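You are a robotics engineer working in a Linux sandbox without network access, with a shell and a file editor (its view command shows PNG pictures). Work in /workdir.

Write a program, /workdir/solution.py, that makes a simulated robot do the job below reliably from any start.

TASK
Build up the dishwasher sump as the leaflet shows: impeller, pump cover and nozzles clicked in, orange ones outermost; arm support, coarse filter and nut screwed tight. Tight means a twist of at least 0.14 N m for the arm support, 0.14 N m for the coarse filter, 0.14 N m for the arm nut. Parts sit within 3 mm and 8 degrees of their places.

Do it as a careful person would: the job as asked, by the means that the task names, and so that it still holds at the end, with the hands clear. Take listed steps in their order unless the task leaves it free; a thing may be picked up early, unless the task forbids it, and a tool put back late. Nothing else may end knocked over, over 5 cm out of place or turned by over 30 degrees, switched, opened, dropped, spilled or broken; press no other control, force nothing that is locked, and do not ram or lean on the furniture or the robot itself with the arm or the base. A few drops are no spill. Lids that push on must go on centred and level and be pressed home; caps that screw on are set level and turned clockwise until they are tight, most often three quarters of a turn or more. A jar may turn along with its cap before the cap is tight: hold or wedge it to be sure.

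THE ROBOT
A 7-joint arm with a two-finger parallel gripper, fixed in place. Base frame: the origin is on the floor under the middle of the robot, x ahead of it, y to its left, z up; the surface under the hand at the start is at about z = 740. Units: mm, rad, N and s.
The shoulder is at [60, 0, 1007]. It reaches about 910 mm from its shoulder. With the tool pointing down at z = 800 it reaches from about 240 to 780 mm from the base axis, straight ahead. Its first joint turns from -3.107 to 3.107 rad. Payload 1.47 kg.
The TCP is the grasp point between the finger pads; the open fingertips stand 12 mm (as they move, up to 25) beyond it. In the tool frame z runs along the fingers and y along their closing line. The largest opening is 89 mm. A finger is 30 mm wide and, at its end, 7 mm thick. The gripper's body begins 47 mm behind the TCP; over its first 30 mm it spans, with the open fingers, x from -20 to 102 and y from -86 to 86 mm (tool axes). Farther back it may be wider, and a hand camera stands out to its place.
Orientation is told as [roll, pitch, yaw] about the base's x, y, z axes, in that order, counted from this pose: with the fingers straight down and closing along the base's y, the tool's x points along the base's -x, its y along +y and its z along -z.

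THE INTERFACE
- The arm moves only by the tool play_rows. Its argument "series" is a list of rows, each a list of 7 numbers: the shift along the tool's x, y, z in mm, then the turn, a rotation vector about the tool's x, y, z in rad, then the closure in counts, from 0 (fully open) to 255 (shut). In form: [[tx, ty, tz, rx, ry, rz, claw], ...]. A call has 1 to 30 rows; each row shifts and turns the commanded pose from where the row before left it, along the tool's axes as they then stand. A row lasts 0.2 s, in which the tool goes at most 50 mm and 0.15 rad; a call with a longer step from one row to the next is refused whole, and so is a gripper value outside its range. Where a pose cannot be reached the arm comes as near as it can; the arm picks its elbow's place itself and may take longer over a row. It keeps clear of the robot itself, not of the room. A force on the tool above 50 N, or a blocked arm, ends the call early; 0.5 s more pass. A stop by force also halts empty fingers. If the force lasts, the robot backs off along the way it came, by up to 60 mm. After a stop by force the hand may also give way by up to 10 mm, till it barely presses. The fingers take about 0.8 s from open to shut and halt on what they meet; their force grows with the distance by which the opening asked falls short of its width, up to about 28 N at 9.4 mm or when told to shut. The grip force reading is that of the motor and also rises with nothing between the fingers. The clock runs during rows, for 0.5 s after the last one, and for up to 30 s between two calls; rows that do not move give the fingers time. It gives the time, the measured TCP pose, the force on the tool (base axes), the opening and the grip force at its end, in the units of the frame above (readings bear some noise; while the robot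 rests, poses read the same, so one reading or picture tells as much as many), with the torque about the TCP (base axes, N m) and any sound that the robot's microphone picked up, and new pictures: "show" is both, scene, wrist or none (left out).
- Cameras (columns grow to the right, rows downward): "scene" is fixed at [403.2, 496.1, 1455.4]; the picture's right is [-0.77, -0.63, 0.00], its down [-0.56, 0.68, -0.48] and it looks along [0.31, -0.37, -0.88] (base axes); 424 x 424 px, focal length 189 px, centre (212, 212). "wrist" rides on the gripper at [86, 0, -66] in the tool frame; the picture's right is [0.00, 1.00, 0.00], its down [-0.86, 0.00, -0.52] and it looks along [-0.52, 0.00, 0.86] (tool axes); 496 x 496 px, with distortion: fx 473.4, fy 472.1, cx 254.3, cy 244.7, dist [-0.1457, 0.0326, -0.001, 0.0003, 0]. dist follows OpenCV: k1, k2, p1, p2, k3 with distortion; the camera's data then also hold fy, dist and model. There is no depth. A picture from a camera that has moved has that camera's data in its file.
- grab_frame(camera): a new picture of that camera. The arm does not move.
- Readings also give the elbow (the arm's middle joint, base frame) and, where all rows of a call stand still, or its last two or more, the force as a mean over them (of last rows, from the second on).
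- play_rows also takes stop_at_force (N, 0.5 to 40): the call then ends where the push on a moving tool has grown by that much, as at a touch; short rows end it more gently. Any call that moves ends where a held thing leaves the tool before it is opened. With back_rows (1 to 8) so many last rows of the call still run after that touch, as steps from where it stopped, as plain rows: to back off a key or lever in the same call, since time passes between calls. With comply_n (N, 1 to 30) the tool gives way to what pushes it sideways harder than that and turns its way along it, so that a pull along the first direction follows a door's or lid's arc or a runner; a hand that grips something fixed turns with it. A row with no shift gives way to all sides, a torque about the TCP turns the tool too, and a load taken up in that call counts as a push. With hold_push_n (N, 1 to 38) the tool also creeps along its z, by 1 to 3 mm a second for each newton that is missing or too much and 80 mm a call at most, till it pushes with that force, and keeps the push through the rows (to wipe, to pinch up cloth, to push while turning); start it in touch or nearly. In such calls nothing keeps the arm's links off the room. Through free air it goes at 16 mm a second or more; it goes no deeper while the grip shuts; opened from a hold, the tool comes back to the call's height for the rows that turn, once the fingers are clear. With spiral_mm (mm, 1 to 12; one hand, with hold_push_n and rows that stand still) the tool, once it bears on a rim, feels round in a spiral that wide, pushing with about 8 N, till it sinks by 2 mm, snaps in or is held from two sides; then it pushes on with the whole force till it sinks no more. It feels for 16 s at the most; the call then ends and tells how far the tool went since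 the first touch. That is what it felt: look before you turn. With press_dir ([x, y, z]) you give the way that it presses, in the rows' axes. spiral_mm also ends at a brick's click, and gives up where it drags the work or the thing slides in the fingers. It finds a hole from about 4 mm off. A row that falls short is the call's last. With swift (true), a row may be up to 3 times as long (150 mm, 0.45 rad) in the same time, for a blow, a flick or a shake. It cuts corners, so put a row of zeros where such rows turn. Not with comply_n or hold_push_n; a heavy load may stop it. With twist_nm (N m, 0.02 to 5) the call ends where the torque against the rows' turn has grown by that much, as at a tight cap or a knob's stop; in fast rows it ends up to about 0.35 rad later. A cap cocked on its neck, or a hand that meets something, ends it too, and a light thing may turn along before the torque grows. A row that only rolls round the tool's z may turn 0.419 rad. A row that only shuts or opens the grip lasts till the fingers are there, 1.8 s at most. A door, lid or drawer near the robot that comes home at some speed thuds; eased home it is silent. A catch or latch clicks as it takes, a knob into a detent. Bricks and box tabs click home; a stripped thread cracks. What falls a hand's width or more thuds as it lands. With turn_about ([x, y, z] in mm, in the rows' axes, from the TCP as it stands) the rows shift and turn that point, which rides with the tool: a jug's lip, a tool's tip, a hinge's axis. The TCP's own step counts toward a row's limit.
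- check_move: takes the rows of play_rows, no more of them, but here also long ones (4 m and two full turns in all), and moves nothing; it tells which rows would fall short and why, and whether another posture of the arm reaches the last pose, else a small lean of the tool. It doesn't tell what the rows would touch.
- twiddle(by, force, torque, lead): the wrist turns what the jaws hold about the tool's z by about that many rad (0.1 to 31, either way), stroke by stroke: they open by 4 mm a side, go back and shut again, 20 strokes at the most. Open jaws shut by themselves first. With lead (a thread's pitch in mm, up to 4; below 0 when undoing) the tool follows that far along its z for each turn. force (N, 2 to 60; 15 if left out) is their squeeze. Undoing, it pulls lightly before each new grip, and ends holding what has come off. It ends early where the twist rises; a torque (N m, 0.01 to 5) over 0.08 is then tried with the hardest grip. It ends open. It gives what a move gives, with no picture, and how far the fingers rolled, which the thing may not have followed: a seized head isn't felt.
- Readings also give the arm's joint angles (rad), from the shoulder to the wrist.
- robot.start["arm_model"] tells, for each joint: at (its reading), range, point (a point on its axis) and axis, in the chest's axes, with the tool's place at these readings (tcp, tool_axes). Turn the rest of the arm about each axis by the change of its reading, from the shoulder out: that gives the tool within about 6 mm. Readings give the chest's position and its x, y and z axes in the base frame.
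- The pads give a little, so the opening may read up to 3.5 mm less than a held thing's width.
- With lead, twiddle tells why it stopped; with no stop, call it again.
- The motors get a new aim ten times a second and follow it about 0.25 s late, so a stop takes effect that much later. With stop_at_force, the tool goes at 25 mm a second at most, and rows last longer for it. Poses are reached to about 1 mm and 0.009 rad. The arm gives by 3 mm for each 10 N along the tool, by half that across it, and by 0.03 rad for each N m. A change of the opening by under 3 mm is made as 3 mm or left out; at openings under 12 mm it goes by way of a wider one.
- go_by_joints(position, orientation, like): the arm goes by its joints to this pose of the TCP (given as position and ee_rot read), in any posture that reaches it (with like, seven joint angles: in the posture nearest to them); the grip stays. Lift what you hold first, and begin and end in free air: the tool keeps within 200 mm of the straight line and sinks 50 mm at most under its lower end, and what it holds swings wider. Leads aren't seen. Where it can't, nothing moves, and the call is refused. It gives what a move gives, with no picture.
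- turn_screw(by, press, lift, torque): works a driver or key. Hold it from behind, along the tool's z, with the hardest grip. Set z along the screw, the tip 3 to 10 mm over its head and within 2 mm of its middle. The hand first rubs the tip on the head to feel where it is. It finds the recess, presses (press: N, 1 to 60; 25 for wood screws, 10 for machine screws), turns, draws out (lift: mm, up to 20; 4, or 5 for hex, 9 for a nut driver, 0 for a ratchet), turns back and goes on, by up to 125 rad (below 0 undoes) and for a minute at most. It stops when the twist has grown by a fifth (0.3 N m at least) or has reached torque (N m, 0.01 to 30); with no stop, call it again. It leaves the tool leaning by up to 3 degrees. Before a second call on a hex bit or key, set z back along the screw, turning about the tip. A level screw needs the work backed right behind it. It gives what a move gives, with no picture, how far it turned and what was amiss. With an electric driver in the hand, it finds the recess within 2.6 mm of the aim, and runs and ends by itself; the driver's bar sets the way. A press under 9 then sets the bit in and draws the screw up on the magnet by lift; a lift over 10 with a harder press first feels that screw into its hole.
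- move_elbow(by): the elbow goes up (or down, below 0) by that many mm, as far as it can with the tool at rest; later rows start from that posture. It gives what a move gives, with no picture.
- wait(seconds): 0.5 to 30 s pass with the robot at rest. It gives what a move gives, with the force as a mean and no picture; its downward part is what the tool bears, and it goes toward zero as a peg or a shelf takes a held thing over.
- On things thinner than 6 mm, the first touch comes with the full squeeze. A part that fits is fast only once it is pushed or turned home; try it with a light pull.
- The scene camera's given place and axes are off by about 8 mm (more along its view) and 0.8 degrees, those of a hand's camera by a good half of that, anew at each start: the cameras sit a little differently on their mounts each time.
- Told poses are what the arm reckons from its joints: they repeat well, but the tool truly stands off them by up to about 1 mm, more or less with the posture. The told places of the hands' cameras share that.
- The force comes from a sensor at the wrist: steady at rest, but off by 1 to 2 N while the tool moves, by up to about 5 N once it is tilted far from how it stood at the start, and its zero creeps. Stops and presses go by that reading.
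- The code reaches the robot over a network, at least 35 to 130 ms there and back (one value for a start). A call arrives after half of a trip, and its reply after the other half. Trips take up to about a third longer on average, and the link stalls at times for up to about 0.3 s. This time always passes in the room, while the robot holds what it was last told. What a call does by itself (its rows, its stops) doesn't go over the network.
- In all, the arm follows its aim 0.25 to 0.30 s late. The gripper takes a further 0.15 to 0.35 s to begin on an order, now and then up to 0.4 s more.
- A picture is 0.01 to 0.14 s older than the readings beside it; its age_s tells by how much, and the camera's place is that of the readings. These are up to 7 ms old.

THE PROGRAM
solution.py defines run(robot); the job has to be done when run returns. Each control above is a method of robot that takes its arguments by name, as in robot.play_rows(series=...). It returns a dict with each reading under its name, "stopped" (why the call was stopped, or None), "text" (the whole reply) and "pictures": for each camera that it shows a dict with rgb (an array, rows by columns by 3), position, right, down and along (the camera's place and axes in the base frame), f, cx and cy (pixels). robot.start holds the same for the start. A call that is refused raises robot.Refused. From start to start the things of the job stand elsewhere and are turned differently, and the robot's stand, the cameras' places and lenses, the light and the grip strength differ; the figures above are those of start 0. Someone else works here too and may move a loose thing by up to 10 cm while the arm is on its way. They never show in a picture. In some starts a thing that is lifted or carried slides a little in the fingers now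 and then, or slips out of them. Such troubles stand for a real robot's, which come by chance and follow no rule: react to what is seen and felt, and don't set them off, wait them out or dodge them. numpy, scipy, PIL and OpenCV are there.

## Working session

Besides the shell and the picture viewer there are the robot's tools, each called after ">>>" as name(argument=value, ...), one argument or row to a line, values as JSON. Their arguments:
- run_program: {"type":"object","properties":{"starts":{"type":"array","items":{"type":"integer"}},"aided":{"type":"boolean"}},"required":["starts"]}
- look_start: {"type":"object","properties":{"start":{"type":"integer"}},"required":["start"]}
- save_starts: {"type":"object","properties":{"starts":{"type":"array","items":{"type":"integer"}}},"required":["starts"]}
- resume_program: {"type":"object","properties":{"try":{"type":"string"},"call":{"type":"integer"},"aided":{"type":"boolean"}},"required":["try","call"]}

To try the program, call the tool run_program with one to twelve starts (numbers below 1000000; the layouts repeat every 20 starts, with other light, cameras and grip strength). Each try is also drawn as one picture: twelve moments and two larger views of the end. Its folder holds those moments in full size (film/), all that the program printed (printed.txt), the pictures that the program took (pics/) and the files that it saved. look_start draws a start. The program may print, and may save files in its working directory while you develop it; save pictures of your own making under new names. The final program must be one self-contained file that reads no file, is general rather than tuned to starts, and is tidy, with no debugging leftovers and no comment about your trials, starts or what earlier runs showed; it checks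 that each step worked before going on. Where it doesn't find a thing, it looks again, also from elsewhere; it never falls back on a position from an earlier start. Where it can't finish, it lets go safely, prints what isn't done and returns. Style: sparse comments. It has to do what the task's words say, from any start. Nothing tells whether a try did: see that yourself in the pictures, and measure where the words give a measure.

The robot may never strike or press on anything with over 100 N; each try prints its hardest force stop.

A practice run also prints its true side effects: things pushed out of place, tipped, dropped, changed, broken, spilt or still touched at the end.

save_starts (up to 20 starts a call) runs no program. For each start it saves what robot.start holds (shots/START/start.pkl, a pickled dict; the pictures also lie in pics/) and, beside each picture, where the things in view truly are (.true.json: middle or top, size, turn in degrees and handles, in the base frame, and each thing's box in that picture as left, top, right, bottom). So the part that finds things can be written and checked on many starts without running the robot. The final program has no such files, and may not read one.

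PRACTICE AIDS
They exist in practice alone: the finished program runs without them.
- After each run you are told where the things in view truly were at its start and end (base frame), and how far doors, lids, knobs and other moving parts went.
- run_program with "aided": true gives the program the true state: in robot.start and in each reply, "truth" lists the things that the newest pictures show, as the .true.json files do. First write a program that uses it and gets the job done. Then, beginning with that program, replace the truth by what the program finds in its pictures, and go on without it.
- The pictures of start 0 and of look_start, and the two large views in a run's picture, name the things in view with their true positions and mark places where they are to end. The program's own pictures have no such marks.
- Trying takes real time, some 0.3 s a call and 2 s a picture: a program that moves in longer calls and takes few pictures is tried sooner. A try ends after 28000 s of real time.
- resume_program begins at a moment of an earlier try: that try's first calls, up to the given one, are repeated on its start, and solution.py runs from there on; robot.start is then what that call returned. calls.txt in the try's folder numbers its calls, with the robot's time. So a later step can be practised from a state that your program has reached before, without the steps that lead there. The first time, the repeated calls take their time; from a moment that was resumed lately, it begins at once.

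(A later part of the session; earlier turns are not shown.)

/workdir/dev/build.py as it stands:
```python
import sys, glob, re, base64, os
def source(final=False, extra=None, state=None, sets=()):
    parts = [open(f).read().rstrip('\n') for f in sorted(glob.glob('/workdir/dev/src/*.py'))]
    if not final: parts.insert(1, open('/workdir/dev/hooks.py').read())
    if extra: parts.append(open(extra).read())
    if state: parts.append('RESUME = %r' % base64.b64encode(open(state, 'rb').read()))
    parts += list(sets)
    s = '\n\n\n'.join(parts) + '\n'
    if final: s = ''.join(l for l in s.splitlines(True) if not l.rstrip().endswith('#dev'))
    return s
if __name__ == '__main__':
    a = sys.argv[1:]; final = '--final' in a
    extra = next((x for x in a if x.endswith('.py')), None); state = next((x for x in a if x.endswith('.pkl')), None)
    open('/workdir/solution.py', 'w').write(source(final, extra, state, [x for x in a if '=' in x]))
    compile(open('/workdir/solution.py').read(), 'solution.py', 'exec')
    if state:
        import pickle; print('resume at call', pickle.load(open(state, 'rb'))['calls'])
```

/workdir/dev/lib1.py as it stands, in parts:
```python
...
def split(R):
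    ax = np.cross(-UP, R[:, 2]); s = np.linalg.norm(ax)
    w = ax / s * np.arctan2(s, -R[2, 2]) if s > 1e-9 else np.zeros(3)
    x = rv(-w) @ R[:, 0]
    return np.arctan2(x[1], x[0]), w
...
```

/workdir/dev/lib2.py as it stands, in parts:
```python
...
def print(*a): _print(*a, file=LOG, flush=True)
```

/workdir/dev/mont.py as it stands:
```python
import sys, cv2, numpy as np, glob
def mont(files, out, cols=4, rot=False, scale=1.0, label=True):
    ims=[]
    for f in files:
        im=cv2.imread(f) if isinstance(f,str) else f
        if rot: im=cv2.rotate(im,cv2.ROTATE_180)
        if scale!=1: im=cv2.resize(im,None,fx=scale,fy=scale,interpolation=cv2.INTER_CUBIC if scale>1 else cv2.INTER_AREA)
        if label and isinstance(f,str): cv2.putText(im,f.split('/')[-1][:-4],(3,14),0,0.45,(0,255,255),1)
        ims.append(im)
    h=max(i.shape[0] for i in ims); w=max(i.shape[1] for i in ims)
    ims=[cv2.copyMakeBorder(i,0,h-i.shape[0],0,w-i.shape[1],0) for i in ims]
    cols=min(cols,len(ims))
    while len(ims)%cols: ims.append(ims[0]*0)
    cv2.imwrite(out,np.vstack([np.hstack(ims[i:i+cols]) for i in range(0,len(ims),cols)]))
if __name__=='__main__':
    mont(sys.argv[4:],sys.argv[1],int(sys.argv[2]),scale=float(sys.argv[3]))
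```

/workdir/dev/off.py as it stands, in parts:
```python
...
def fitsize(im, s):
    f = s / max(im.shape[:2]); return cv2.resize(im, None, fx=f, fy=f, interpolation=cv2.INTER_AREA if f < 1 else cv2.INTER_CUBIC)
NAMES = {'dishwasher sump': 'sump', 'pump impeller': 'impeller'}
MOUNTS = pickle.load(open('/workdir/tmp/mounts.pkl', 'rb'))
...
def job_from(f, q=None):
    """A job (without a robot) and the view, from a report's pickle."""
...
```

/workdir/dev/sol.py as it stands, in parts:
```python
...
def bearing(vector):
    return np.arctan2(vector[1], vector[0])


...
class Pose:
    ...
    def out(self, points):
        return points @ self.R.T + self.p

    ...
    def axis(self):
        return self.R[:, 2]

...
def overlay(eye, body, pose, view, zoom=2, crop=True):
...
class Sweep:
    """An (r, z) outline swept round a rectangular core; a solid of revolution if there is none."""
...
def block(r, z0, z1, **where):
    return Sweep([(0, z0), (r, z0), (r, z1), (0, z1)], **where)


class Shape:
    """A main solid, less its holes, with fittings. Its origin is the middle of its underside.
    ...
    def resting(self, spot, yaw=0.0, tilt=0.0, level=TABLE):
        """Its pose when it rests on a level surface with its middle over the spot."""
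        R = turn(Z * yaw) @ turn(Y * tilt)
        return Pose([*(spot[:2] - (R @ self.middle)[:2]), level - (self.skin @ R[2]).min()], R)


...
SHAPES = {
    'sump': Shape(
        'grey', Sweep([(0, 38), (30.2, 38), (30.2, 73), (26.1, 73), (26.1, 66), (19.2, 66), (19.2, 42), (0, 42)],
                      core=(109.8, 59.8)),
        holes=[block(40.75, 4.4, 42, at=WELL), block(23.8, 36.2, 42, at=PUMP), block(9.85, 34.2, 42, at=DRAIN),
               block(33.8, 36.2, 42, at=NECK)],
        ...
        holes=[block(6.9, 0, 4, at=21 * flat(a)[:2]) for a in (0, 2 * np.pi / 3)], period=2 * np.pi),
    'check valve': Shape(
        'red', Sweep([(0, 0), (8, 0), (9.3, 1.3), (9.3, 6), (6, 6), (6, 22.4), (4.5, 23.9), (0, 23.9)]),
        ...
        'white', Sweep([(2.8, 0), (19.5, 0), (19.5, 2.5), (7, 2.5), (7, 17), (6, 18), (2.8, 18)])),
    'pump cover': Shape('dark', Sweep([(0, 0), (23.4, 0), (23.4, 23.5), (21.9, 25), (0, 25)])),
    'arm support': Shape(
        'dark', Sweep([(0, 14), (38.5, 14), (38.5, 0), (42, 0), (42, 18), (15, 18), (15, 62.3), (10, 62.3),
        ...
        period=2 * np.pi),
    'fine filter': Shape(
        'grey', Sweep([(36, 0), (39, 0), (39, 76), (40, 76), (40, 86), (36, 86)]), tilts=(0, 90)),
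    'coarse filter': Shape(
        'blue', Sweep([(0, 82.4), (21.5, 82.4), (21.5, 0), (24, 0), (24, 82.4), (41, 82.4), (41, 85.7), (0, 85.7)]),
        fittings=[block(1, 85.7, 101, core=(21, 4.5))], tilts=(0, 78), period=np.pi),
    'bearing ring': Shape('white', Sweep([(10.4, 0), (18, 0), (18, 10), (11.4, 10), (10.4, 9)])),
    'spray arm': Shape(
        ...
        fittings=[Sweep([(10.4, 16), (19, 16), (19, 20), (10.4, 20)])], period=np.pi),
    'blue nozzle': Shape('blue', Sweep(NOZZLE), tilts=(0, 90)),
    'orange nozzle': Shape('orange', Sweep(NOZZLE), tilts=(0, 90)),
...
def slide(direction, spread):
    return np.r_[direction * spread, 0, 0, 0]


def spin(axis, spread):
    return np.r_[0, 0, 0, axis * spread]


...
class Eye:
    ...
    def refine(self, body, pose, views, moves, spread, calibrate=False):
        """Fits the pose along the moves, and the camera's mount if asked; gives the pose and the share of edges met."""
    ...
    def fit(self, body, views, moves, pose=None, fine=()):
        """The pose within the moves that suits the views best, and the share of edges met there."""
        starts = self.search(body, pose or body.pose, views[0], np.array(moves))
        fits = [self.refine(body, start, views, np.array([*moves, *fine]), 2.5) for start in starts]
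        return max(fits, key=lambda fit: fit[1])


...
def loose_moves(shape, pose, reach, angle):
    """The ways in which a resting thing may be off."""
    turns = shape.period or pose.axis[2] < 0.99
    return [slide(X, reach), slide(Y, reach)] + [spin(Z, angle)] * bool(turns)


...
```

View /workdir/tmp/m.png

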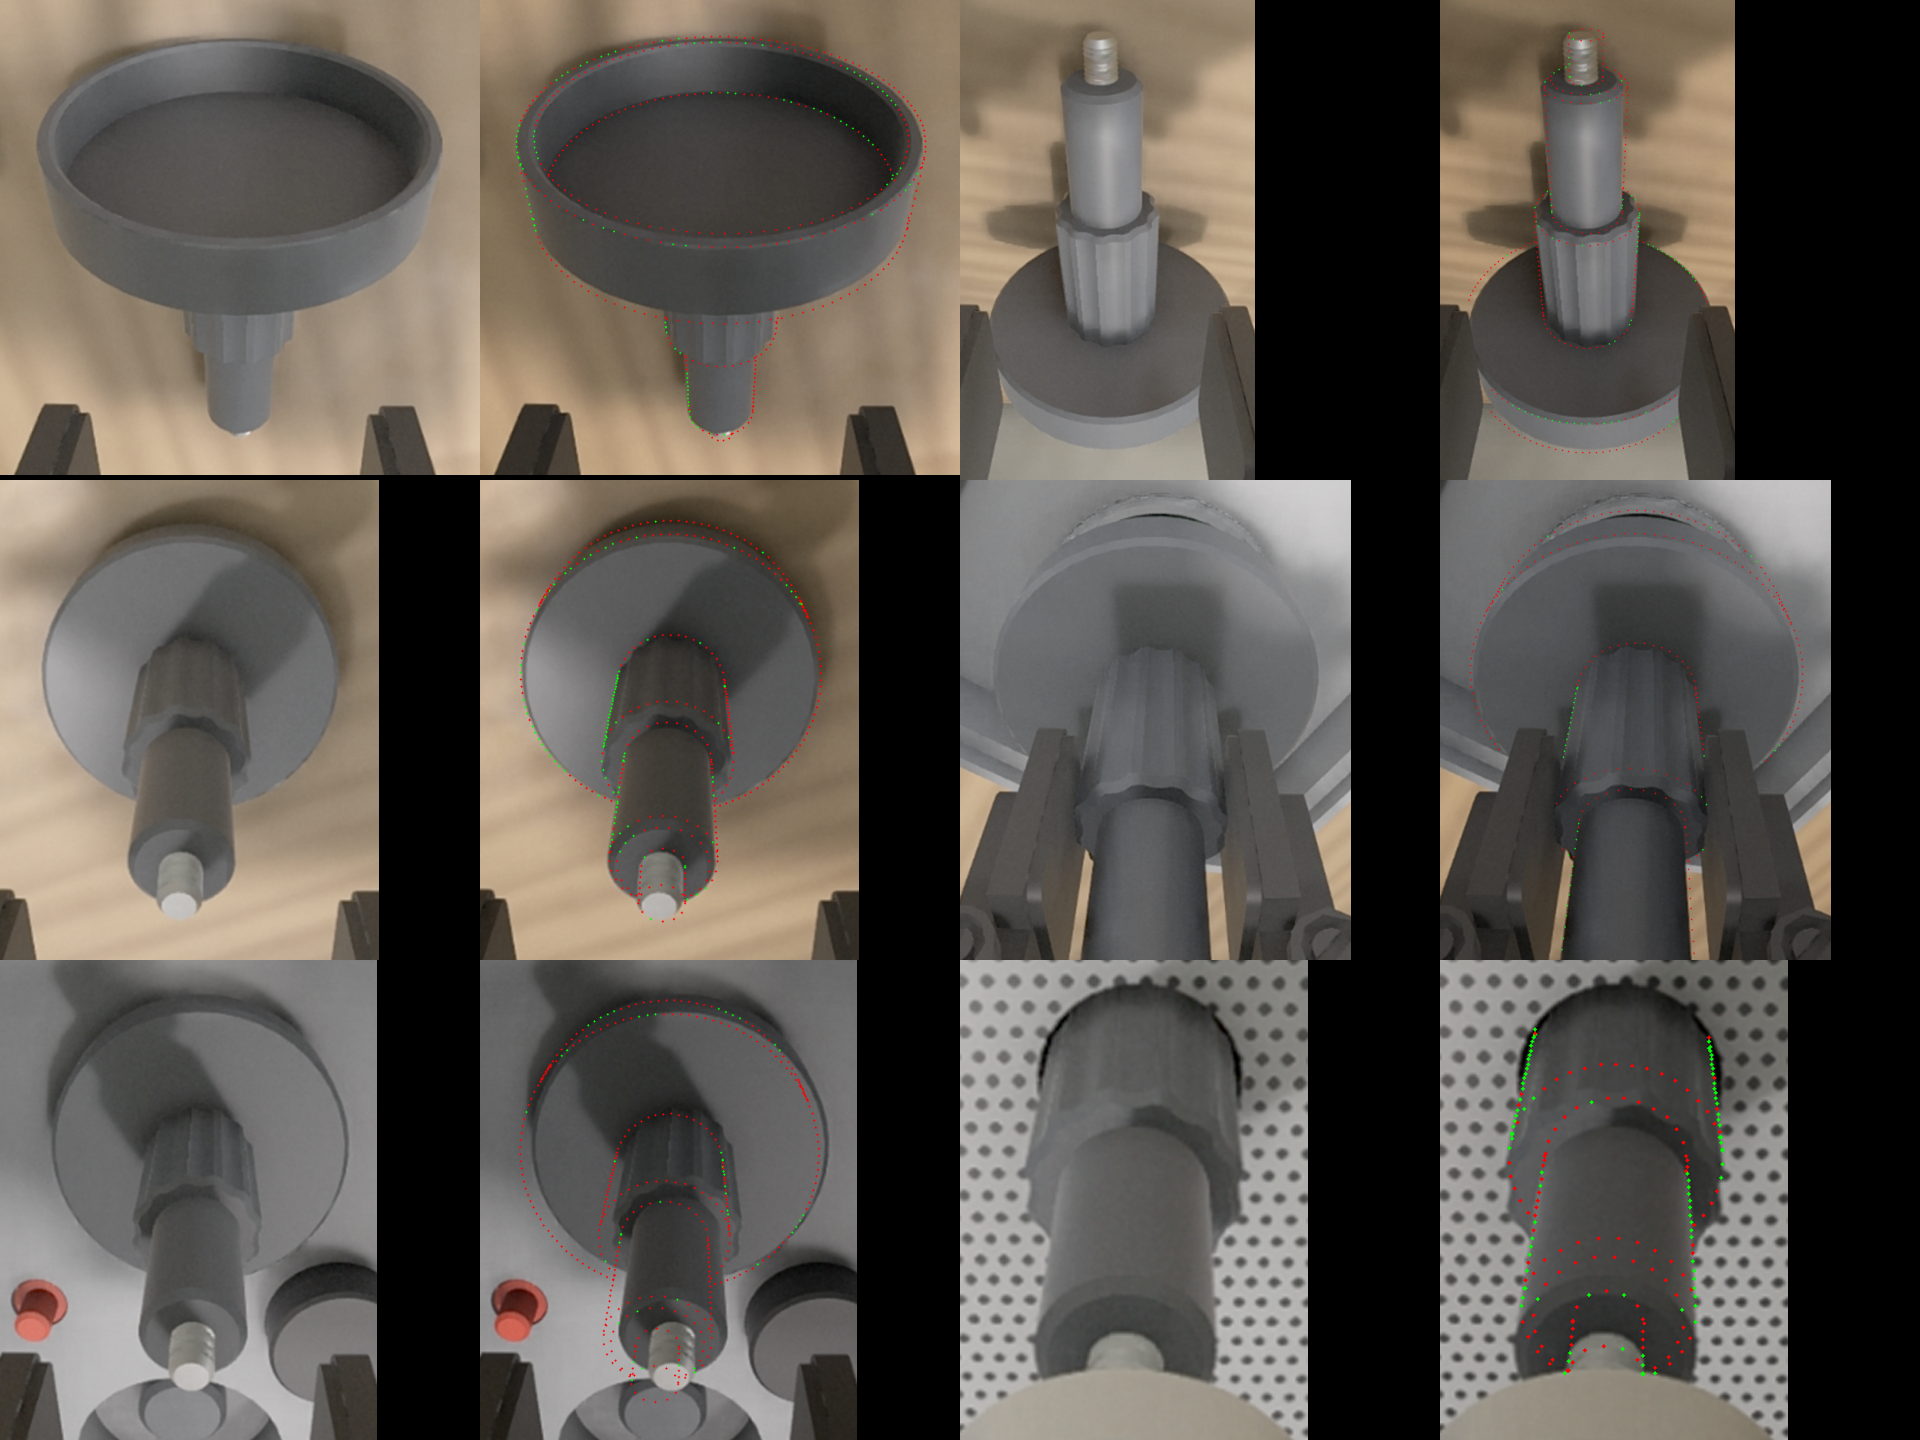

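```bash
cd /workdir/dev; cat > tune.py <<'EOF'
from off import *
import sys
def S(name, P):
    g = lambda k: P[k]
    if name == 'arm support':
        return Shape('dark', Sweep([(0, P['zi']), (P['ri'], P['zi']), (P['ri'], P['ci']), (P['rm'], 0), (P['R'], 0), (P['R'], P['zc']), (P['Rc'], P['zt']), (P['rf'], P['zt']), (P['rf'], P['zf']), (P['rs'], P['zf']),
                       (P['rs'], P['zs0']), (P['rs1'], P['zs']), (P['rb'], P['zs']), (P['rb'], P['zb0']), (P['rb1'], P['zb']), (0, P['zb'])]), tilts=(0, P['tilt']))
    if name == 'fine filter':
        return Shape('grey', Sweep([(P['ri'], 0), (P['r'], 0), (P['r'], P['z1']), (P['R'], P['z1']), (P['R'], P['H']), (P['ri'], P['H'])]), tilts=(0, 90))
    if name == 'coarse filter':
        return Shape('blue', Sweep([(0, P['z1']), (P['ri'], P['z1']), (P['ri'], 0), (P['r'], 0), (P['r'], P['z1']), (P['R'], P['z1']), (P['R'], P['z2']), (0, P['z2'])]),
        fittings=[block(1, P['z2'], P['H'], core=(P['a'], P['b']))], tilts=(0, P['tilt']), period=np.pi)
    if name.endswith('nozzle'):
        return Shape(name.split()[0], Sweep([(0, 0), (P['r0'], 0), (P['r'], P['z0']), (P['r'], P['z1']), (P['R'], P['z1']), (P['R'], P['z2']), (P['rt'], P['H']), (P['rh'], P['H']), (0, P['H'])]), tilts=(0, 90))
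    if name == 'bearing ring':
        return Shape('white', Sweep([(P['ri'], 0), (P['R'], 0), (P['R'], P['H']), (P['rc'], P['H']), (P['ri'], P['zc'])]))
    if name == 'check valve':
        return Shape('red', Sweep([(0, 0), (P['r0'], 0), (P['R'], P['z0']), (P['R'], P['z1']), (P['r'], P['z1']), (P['r'], P['z2']), (P['rt'], P['H']), (0, P['H'])]), tilts=(0, 102))
    if name == 'pump cover':
        return Shape('dark', Sweep([(0, 0), (P['R'], 0), (P['R'], P['z']), (P['r'], P['H']), (0, P['H'])]))
    if name == 'impeller':
        return Shape('white', Sweep([(P['ri'], 0), (P['R'], 0), (P['R'], P['z1']), (P['r'], P['z1']), (P['r'], P['z2']), (P['rt'], P['H']), (P['ri'], P['H'])]))
P0 = {'arm support': dict(zi=14, ri=38.0, ci=1.3, rm=39.3, R=42, zc=16.5, Rc=40.5, zt=18, rf=15, zf=63, rs=10, zs0=101.5, rs1=8.7, zs=103, rb=4, zb0=112.3, rb1=3.3, zb=113, tilt=110.8),
      'fine filter': dict(ri=36, r=39, z1=76, R=40, H=86),
      'coarse filter': dict(z1=82.4, ri=21.5, r=24, R=41, z2=85.7, H=101, a=21, b=4.5, tilt=78),
      'blue nozzle': dict(r0=4, z0=0.8, r=4.8, z1=7, R=8.5, z2=16, rt=6, H=19.3, rh=1.8),
      'bearing ring': dict(ri=10.4, R=18, H=10, rc=11.4, zc=9),
      'check valve': dict(r0=8, R=9.3, z0=1.3, z1=6, r=6, z2=22.4, rt=4.5, H=23.9),
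      'pump cover': dict(R=23.4, z=23.5, r=21.9, H=25),
      'impeller': dict(ri=2.8, R=19.5, z1=2.5, r=7, z2=17, rt=6, H=18)}
name = sys.argv[1]; P = dict(P0[name]); most = int(sys.argv[2]) if len(sys.argv) > 2 else 16
cases = []
for f in sorted(glob.glob('/workdir/runs/01[5-9]_*/o*_%s.jpg' % name.replace(' ', ''))):
    kind = f.split('/')[-1].split('_')[1]
    if kind not in ('measure', 'closed', 'slid'): continue
    cases.append((kind, f[:f.rindex('/') + 5] + '.pkl'))
cases = cases[::max(1, len(cases) // most)]
data = []
SHAPES[name] = S(name, P)
for kind, f in cases:
    job, v, b = job_from(f); x, y, z = job.arm.pose.R.T
    job.eye.bodies = [o for o in job.eye.bodies if o is b]
    moves = loose_moves(b.shape, b.pose, 5, 0.1) if kind == 'measure' else [slide(x, 4), slide(z, 6), spin(y, 0.1)]
    fine = [] if kind == 'measure' else [slide(y, 1), spin(x, 0.02)] + [spin(b.pose.axis, 0.05)] * bool(b.shape.period)
    pose, sh = job.eye.fit(b, [v], moves, fine=fine)
    data.append([job, v, b, np.array([*moves, *fine]), pose, kind])
def score(P, keep=False):
    shape = S(name, P); tot = []
    for d in data:
        job, v, b, moves, pose, kind = d; b.shape = shape
        if kind == 'measure':
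            lying = pose.axis[2] < 0.99
            pose = shape.resting(pose.out(shape.middle), bearing(pose.axis) if lying else pose.yaw, shape.tilts[1] if lying else 0, job.level) if not (shape.period and lying) else pose + Z * (job.level - pose.out(shape.skin)[:, 2].min())
        pose, sh = job.eye.refine(b, pose, [v], moves, 1.0); tot.append(sh)
        if keep: d[4] = pose
    return np.array(tot)
best = score(P, True); print(len(data), 'start', best.round(2), best.mean())
for step in (0.8, 0.4, 0.4, 0.2):
    for k in P:
        for sgn in (1, -1):
            moved = False
            while True:
                Q = dict(P); Q[k] = round(P[k] + sgn * step, 2)
                s = score(Q)
                if s.mean() > best.mean() + 0.002: P = Q; best = score(P, True); moved = True
                else: break
            if moved: break
    print(step, '%.3f' % best.mean(), P, flush=True)
print(best.round(2), [d[5][0] for d in data])
ims = [fitsize(overlay(d[0].eye, d[2], d[4], d[1], 2), 330) for d in data[:12]]
mont(ims, '/workdir/tmp/tune_%s.png' % name.replace(' ', ''), 4)
EOF
export OMP_NUM_THREADS=1 OPENBLAS_NUM_THREADS=1; (time python3 tune.py 'arm support' 20) > ../tmp/a.txt 2>&1 & (for n in 'fine filter' 'coarse filter' 'blue nozzle' 'bearing ring' 'check valve' 'pump cover' impeller; do echo $n; python3 tune.py "$n" 12; done) > ../tmp/b.txt 2>&1; wait; cat ../tmp/a.txt ../tmp/b.txt
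```

```text
27 start [0.48 0.31 0.33 0.53 0.35 0.34 0.67 0.67 0.59 0.52 0.74 0.68 0.58 0.42 0.46 0.66 0.62 0.52 0.57 0.5  0.51 0.68 0.48 0.54 0.67 0.57 0.4 ] 0.5327195443057723
0.8 0.559 {'zi': 13.2, 'ri': 38.8, 'ci': 1.3, 'rm': 40.1, 'R': 42, 'zc': 16.5, 'Rc': 40.5, 'zt': 18, 'rf': 15, 'zf': 63.8, 'rs': 10, 'zs0': 101.5, 'rs1': 8.7, 'zs': 103, 'rb': 4, 'zb0': 112.3, 'rb1': 3.3, 'zb': 113.8, 'tilt': 110.8}
0.4 0.588 {'zi': 13.2, 'ri': 38.8, 'ci': 0.9, 'rm': 40.1, 'R': 42, 'zc': 16.5, 'Rc': 40.5, 'zt': 18, 'rf': 15, 'zf': 63.4, 'rs': 10, 'zs0': 101.1, 'rs1': 8.7, 'zs': 102.6, 'rb': 4, 'zb0': 111.9, 'rb1': 2.9, 'zb': 113.8, 'tilt': 110.8}
0.4 0.596 {'zi': 13.2, 'ri': 38.8, 'ci': 0.9, 'rm': 40.1, 'R': 42, 'zc': 16.5, 'Rc': 40.5, 'zt': 18, 'rf': 15, 'zf': 62.6, 'rs': 10, 'zs0': 101.1, 'rs1': 8.3, 'zs': 102.6, 'rb': 4, 'zb0': 111.9, 'rb1': 2.9, 'zb': 113.8, 'tilt': 110.8}
0.2 0.611 {'zi': 13.4, 'ri': 38.8, 'ci': 0.9, 'rm': 39.9, 'R': 42, 'zc': 16.5, 'Rc': 40.5, 'zt': 18, 'rf': 15, 'zf': 62.6, 'rs': 10, 'zs0': 101.1, 'rs1': 8.5, 'zs': 102.6, 'rb': 4, 'zb0': 111.9, 'rb1': 2.9, 'zb': 113.6, 'tilt': 110.8}
[0.55 0.78 0.67 0.63 0.37 0.65 0.68 0.68 0.59 0.52 0.78 0.68 0.66 0.44 0.55 0.68 0.62 0.52 0.63 0.54 0.58 0.72 0.6  0.62 0.68 0.57 0.51] ['m', 'c', 's', 'm', 'c', 's', 'm', 'c', 's', 'm', 'c', 's', 'm', 'c', 's', 'm', 'c', 's', 'm', 'c', 's', 'm', 'c', 's', 'm', 'c', 's']

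real	1m7.103s
user	1m6.425s
sys	0m0.271s
fine filter
6 start [0.56 0.57 0.47 0.56 0.56 0.44] 0.525028769431865
0.8 0.525 {'ri': 36, 'r': 39, 'z1': 76, 'R': 40, 'H': 86}
0.4 0.525 {'ri': 36, 'r': 39, 'z1': 76, 'R': 40, 'H': 86}
0.4 0.525 {'ri': 36, 'r': 39, 'z1': 76, 'R': 40, 'H': 86}
0.2 0.537 {'ri': 35.8, 'r': 39, 'z1': 76, 'R': 40, 'H': 86}
[0.58 0.58 0.47 0.59 0.56 0.44] ['m', 'c', 's', 'm', 'c', 's']
coarse filter
12 start [0.61 0.83 0.72 0.62 0.76 0.77 0.65 0.9  0.89 0.72 0.78 0.71] 0.745397664676711
0.8 0.745 {'z1': 82.4, 'ri': 21.5, 'r': 24, 'R': 41, 'z2': 85.7, 'H': 101, 'a': 21, 'b': 4.5, 'tilt': 78}
0.4 0.749 {'z1': 82.8, 'ri': 21.5, 'r': 24, 'R': 41, 'z2': 85.7, 'H': 101, 'a': 21, 'b': 4.5, 'tilt': 78}
0.4 0.749 {'z1': 82.8, 'ri': 21.5, 'r': 24, 'R': 41, 'z2': 85.7, 'H': 101, 'a': 21, 'b': 4.5, 'tilt': 78}
0.2 0.774 {'z1': 82.8, 'ri': 21.5, 'r': 24, 'R': 40.8, 'z2': 85.7, 'H': 101.2, 'a': 21, 'b': 4.3, 'tilt': 78}
[0.75 0.72 0.81 0.72 0.79 0.77 0.72 0.88 0.9  0.74 0.78 0.73] ['m', 'c', 's', 'm', 'c', 's', 'm', 'c', 's', 'm', 'c', 's']
blue nozzle
14 start [0.9  0.79 0.74 0.7  0.77 0.73 0.6  0.77 0.74 0.68 0.77 0.79 0.65 0.78] 0.7431031777172253
0.8 0.743 {'r0': 4, 'z0': 0.8, 'r': 4.8, 'z1': 7, 'R': 8.5, 'z2': 16, 'rt': 6, 'H': 19.3, 'rh': 1.8}
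0.4 0.747 {'r0': 4, 'z0': 1.2, 'r': 4.8, 'z1': 7, 'R': 8.5, 'z2': 16, 'rt': 6, 'H': 19.3, 'rh': 1.8}
0.4 0.747 {'r0': 4, 'z0': 1.2, 'r': 4.8, 'z1': 7, 'R': 8.5, 'z2': 16, 'rt': 6, 'H': 19.3, 'rh': 1.8}
0.2 0.749 {'r0': 4, 'z0': 1.0, 'r': 4.8, 'z1': 7, 'R': 8.5, 'z2': 16, 'rt': 6, 'H': 19.3, 'rh': 1.8}
[0.9  0.78 0.76 0.7  0.78 0.74 0.62 0.77 0.74 0.69 0.76 0.79 0.66 0.79] ['m', 'm', 's', 'm', 's', 'c', 'm', 's', 'c', 'm', 's', 'c', 'm', 's']
bearing ring
6 start [0.75 0.71 0.58 0.71 0.66 0.58] 0.6649166388730623
0.8 0.665 {'ri': 10.4, 'R': 18, 'H': 10, 'rc': 11.4, 'zc': 9}
0.4 0.665 {'ri': 10.4, 'R': 18, 'H': 10, 'rc': 11.4, 'zc': 9}
0.4 0.665 {'ri': 10.4, 'R': 18, 'H': 10, 'rc': 11.4, 'zc': 9}
0.2 0.680 {'ri': 10.6, 'R': 18, 'H': 10, 'rc': 11.6, 'zc': 8.8}
[0.69 0.75 0.65 0.68 0.68 0.63] ['m', 'c', 's', 'm', 'c', 's']
check valve
12 start [0.71 0.55 0.55 0.61 0.39 0.42 0.77 0.57 0.45 0.69 0.45 0.45] 0.5494614308891347
0.8 0.638 {'r0': 8.8, 'R': 9.3, 'z0': 0.5, 'z1': 6.8, 'r': 6, 'z2': 22.4, 'rt': 4.5, 'H': 23.9}
0.4 0.650 {'r0': 9.2, 'R': 9.3, 'z0': 0.1, 'z1': 6.8, 'r': 6, 'z2': 22.4, 'rt': 4.5, 'H': 23.9}
0.4 0.650 {'r0': 9.2, 'R': 9.3, 'z0': 0.1, 'z1': 6.8, 'r': 6, 'z2': 22.4, 'rt': 4.5, 'H': 23.9}
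0.2 0.650 {'r0': 9.2, 'R': 9.3, 'z0': 0.1, 'z1': 6.8, 'r': 6, 'z2': 22.4, 'rt': 4.5, 'H': 23.9}
[0.75 0.64 0.69 0.63 0.49 0.56 0.75 0.69 0.61 0.74 0.6  0.65] ['m', 'c', 's', 'm', 'c', 's', 'm', 'c', 's', 'm', 'c', 's']
pump cover
10 start [0.06 0.8  0.67 0.58 0.65 0.52 0.54 0.78 0.57 0.6 ] 0.5773796466185296
0.8 0.577 {'R': 23.4, 'z': 23.5, 'r': 21.9, 'H': 25}
0.4 0.577 {'R': 23.4, 'z': 23.5, 'r': 21.9, 'H': 25}
0.4 0.577 {'R': 23.4, 'z': 23.5, 'r': 21.9, 'H': 25}
0.2 0.599 {'R': 23.4, 'z': 23.3, 'r': 22.1, 'H': 24.8}
[0.07 0.83 0.66 0.61 0.67 0.53 0.58 0.85 0.59 0.6 ] ['m', 'm', 'c', 's', 'm', 'c', 's', 'm', 'c', 's']
impeller
9 start [0.73 0.54 0.67 0.64 0.68 0.71 0.66 0.71 0.59] 0.658354762011848
0.8 0.658 {'ri': 2.8, 'R': 19.5, 'z1': 2.5, 'r': 7, 'z2': 17, 'rt': 6, 'H': 18}
0.4 0.658 {'ri': 2.8, 'R': 19.5, 'z1': 2.5, 'r': 7, 'z2': 17, 'rt': 6, 'H': 18}
0.4 0.658 {'ri': 2.8, 'R': 19.5, 'z1': 2.5, 'r': 7, 'z2': 17, 'rt': 6, 'H': 18}
0.2 0.679 {'ri': 2.8, 'R': 19.7, 'z1': 2.3, 'r': 7, 'z2': 17, 'rt': 6, 'H': 17.8}
[0.69 0.81 0.66 0.64 0.69 0.7  0.62 0.74 0.57] ['m', 'c', 's', 'm', 'c', 's', 'm', 'c', 's']
```

View /workdir/tmp/tune_armsupport.png

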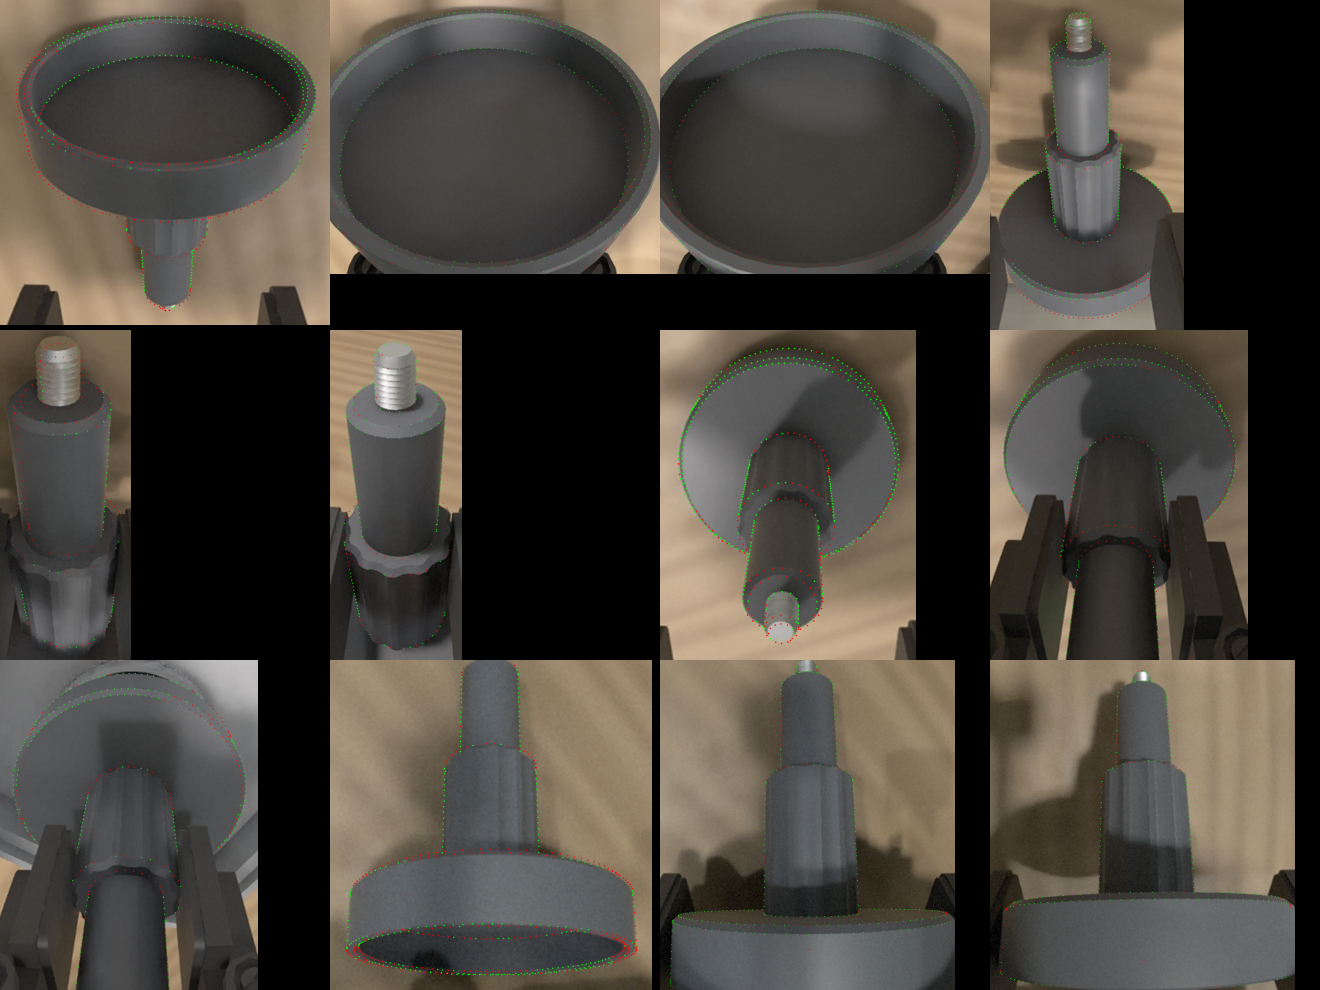

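View /workdir/tmp/tune_checkvalve.png

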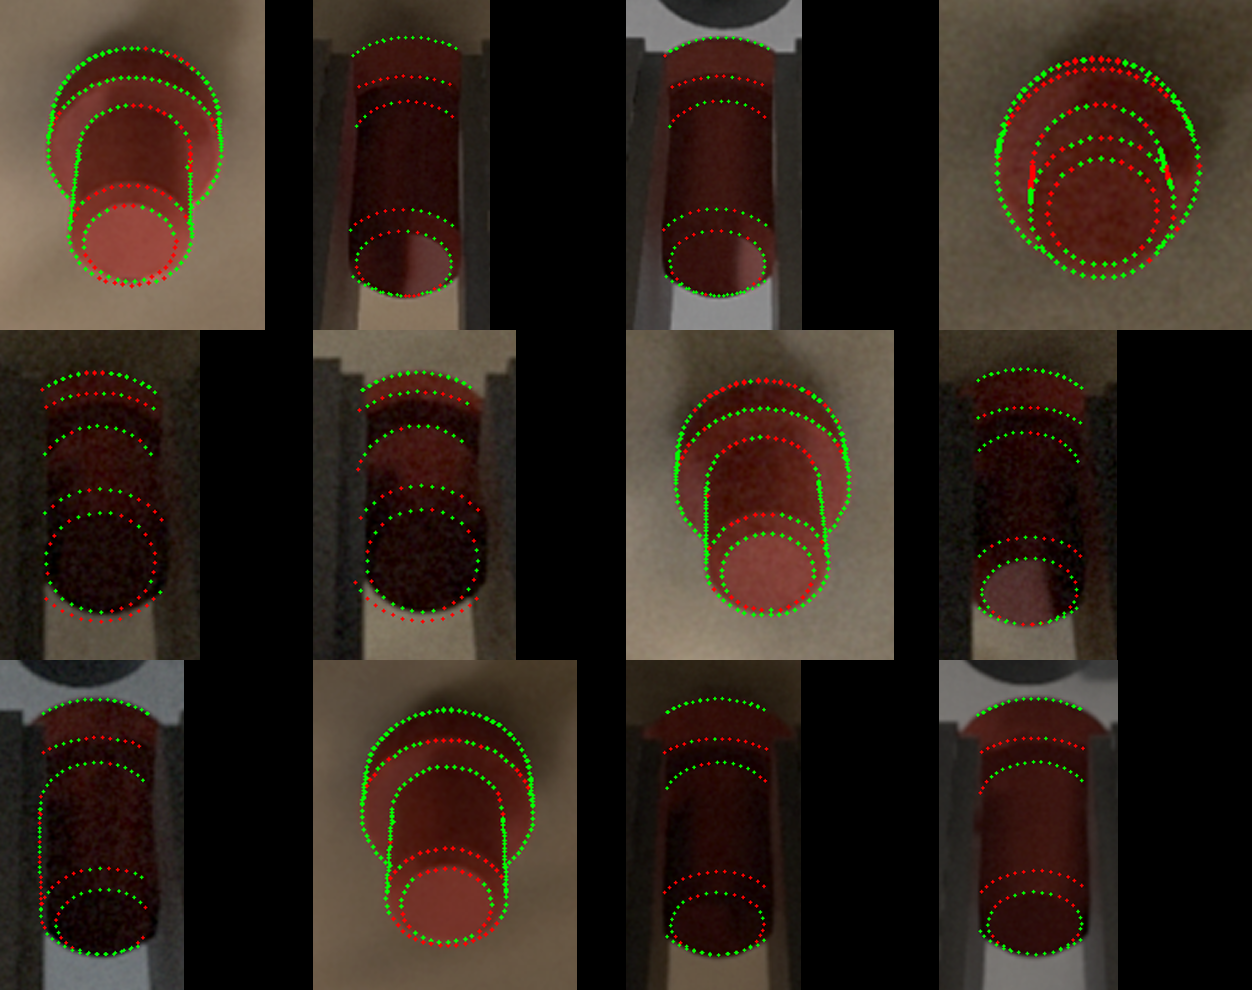

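```bash
cd /workdir; grep -E '^\[(13[6-9]|15[1-3]|20[9]|21[0-2]|165|166|167) ' runs/015_start41/log.txt | grep '   \. ' | cut -c1-200; grep -E '^\[(27[5-9]|28[01]) ' runs/015_start47/log.txt | grep '   \. ' | cut -c1-220; ls -la --time-style=full-iso runs/015_start4[17] | grep -E 'o001.pkl|log.txt|calls'; head -12 runs/015_start41/calls.txt | cut -c1-200; grep -B3 -A12 'measure #.* share 0.06' runs/015_*/log.txt | cut -c1-220
```

```text
[136 357]    . play_ {'series': 9, 'hold_push_n': 6, 'twist_nm': 0.25} p [510.5, -38.9, 859.9] F [-7.  5.  6.] T [0.06, 0.13, 0.03] w 29.6   
[137 359]    . play_ {'series': 1} p [510.5, -38.8, 859.9] F [-0.45  0.72 -0.37] T [-0.1, -0.05, 0.01] w 40.7   
[138 363]    . play_ {'series': 16} p [514.5, -40.1, 857.9] F [-0.44  0.17 -0.51] T [-0.02, -0.06, -0.01] w 40.7   
[139 364]    . play_ {'series': 1} p [511.6, -40.3, 857.9] F [-3.64  0.16  1.2 ] T [-0.08, 0.12, 0.01] w 30.0   
[151 392]    . play_ {'series': 10, 'hold_push_n': 6, 'twist_nm': 0.25} p [511.3, -35.8, 853.2] F [-0.1  2.1 -0.2] T [-0.12, -0.1, -0.19] w 29.6 STOP stopped in row 4: the torque grew by the amount as
[152 394]    . play_ {'series': 1} p [511.3, -36.7, 853.3] F [-0.4   1.38 -0.31] T [-0.07, -0.02, 0.0] w 38.9   
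[153 395]    . play_ {'series': 6} p [511.3, -37.6, 931.5] F [-0.5  0.5 -0.5] T [-0.08, -0.06, 0.0] w 38.9   
[165 431]    . play_ {'series': 5, 'hold_push_n': 9, 'spiral_mm': 4} p [515.1, 25.7, 833.0] F [-1.05  1.19  5.96] T [-0.19, 0.35, -0.16] w 52.1 STOP stopped in row 5: it sank and bears again, or is he
[166 432]    . play_ {'series': 1} p [516.4, 25.7, 832.9] F [-0.56  0.32  0.35] T [-0.03, -0.06, 0.0] w 60.5   
[167 433]    . play_ {'series': 3} p [517.6, 26.4, 878.1] F [-0.4  0.6 -0.3] T [-0.11, -0.05, 0.01] w 60.5   
[209 533]    . play_ {'series': 9, 'hold_push_n': 6, 'twist_nm': 0.25} p [520.1, 96.5, 861.1] F [1.4 0.7 4.5] T [-0.24, 0.24, 0.02] w 10.7   
[210 535]    . play_ {'series': 1} p [520.1, 96.4, 861.1] F [-0.14  0.2   0.37] T [-0.05, -0.09, -0.01] w 21.2   
[211 539]    . play_ {'series': 16} p [520.6, 95.5, 862.8] F [-6.23 -2.4  10.41] T [-0.11, 0.08, -0.01] w 21.2   
[212 540]    . play_ {'series': 1} p [520.9, 96.8, 862.8] F [-5.57 -1.12  9.91] T [-0.13, 0.07, 0.01] w 11.1   
[275 653]    . play_ {'series': 2} p [649.3, 83.4, 911.8] F [ 0.   0.6 -0.1] T [-0.1, 0.03, -0.02] w 16.7   
[276 655]    . play_ {'series': 6, 'stop_at_force': 4} p [649.8, 83.0, 902.6] F [0.3 0.1 0.9] T [-0.02, 0.06, -0.01] w 16.7 STOP stopped in row 5: the force on the tool changed by as much a {'stopped in row 5': "the forc
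[277 665]    . play_ {'series': 5, 'hold_push_n': 25, 'spiral_mm': 4} p [652.4, 83.6, 896.3] F [-1.   -0.51  8.36] T [-0.03, 0.0, -0.03] w 16.7 STOP stopped in row 5: it sank and bears again, or is held from t {'the tool
[278 667]    . play_ {'series': 8, 'hold_push_n': 25} p [654.6, 83.5, 895.9] F [-9.05 -1.93 20.6 ] T [-0.1, 0.35, -0.16] w 16.7   
[279 669]    . play_ {'series': 1} p [654.8, 83.3, 896.3] F [-0.01  0.06  0.39] T [-0.06, 0.01, -0.01] w 25.6   
[280 671]    . play_ {'series': 4} p [653.3, 85.0, 923.5] F [0.3 0.4 0. ] T [-0.07, 0.06, -0.02] w 25.6   
[281 671]    . play_ {'series': 1, 'show': 'wrist'} p [653.6, 84.8, 923.5] F [0.18 0.18 0.  ] T [-0.02, 0.05, -0.02] w 25.6   
-rw-r--r--  1 agent agent   6024 1970-01-01 00:00:00.000000000 +0000 calls.txt
-rw-r--r--  1 agent agent  64939 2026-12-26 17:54:23.485569988 +0000 log.txt
-rw-r--r--  1 agent agent 745662 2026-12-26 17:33:29.729865420 +0000 o001.pkl
-rw-r--r--  1 agent agent   7930 1970-01-01 00:00:00.000000000 +0000 calls.txt
-rw-r--r--  1 agent agent  84320 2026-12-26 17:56:50.382627832 +0000 log.txt
-rw-r--r--  1 agent agent 745519 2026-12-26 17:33:25.107819083 +0000 o001.pkl
1 1.0 s play_rows
2 4.4 s play_rows
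3 6.6 s play_rows
4 8.9 s play_rows
5 11.1 s play_rows
6 13.3 s play_rows
7 15.8 s play_rows
8 18.2 s play_rows
9 20.6 s play_rows
10 23.1 s play_rows
11 25.5 s play_rows
12 27.9 s play_rows
runs/015_start41/log.txt-[63 167]    . play_ {'series': 1} p [468.2, 30.1, 844.1] F [ 0.04  0.34 -0.65] T [-0.05, 0.01, 0.0] w 61.1   
runs/015_start41/log.txt-[63 167] way 4 874.5 [ 0.45 -0.   -0.37  2.44 -0.    0.71 -0.14]
runs/015_start41/log.txt-[64 171]    . play_ {'series': 15, 'show': 'wrist'} p [270.8, -212.9, 816.0] F [ 0.33 -0.02 -0.64] T [-0.06, 0.0, 0.0] w 61.1   
runs/015_start41/log.txt:[64 171] measure #19 pump cover share 0.06 moved [ 2.42 -7.08  0.  ] tool [6.73 3.26 0.01] rot [0. 0. 0.] ERR [ 3.87 62.16  0.09] tilt 0.0/0.0 yaw 0.0/-19.0
runs/015_start41/log.txt-[64 171] unwind [-0.15 -0.36 -0.7   2.82 -0.4   0.64  0.29]
runs/015_start41/log.txt-[65 174]    . play_ {'series': 9} p [390.2, -332.5, 1066.8] F [-0.09  0.41 -0.05] T [-0.05, 0.02, 0.0] w 61.1   
runs/015_start41/log.txt-[66 176]    . go_by [-0.79 -0.03  0.    1.75 -0.    1.42  0.  ] p [391.1, -334.2, 1079.8] F [ 0.   0.1 -0.4] T [-0.02, 0.02, -0.01] w 61.1   dq [ 0.13  0.   -0.13 -0.   -0.    0.   -0.  ]
runs/015_start41/log.txt-[66 176] no view the way is barred [ 297.59 -239.05 1071.12]
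runs/015_start41/log.txt-[67 177]    . play_ {'series': 1} p [391.2, -334.0, 1119.0] F [ 0.4  0.6 -1.1] T [-0.08, 0.07, 0.0] w 61.1   
runs/015_start41/log.txt-[67 177] way 2 1138.2123751482513 [-0.66 -0.01 -0.13  1.62  0.    1.53 -0.  ]
runs/015_start41/log.txt-[68 185]    . play_ {'series': 30, 'show': 'wrist'} p [-85.4, 341.3, 1137.8] F [-0.04 -0.26 -0.62] T [0.05, 0.09, 0.01] w 61.1   
runs/015_start41/log.txt-[68 185] way 2 1138.2123751482513 [ 2.1  -0.63 -0.08  2.22 -0.08  1.2   0.07]
runs/015_start41/log.txt-[69 187]    . play_ {'series': 8, 'show': 'wrist'} p [156.4, 358.3, 1138.0] F [ 0.57 -0.21  0.02] T [0.03, 0.01, -0.01] w 61.1   
runs/015_start41/log.txt-[69 187] way 2 1138.2123751482513 [ 1.76 -0.67 -0.3   2.21 -0.26  1.23  0.23]
runs/015_start41/log.txt-[70 190]    . play_ {'series': 8, 'show': 'wrist'} p [357.1, 223.2, 1138.6] F [ 0.2  -0.37  0.62] T [-0.04, -0.01, -0.04] w 61.1   
runs/015_start41/log.txt-[70 190] way 2 1138.2123751482513 [ 1.41 -0.74 -0.48  2.2  -0.45  1.3   0.39]
```

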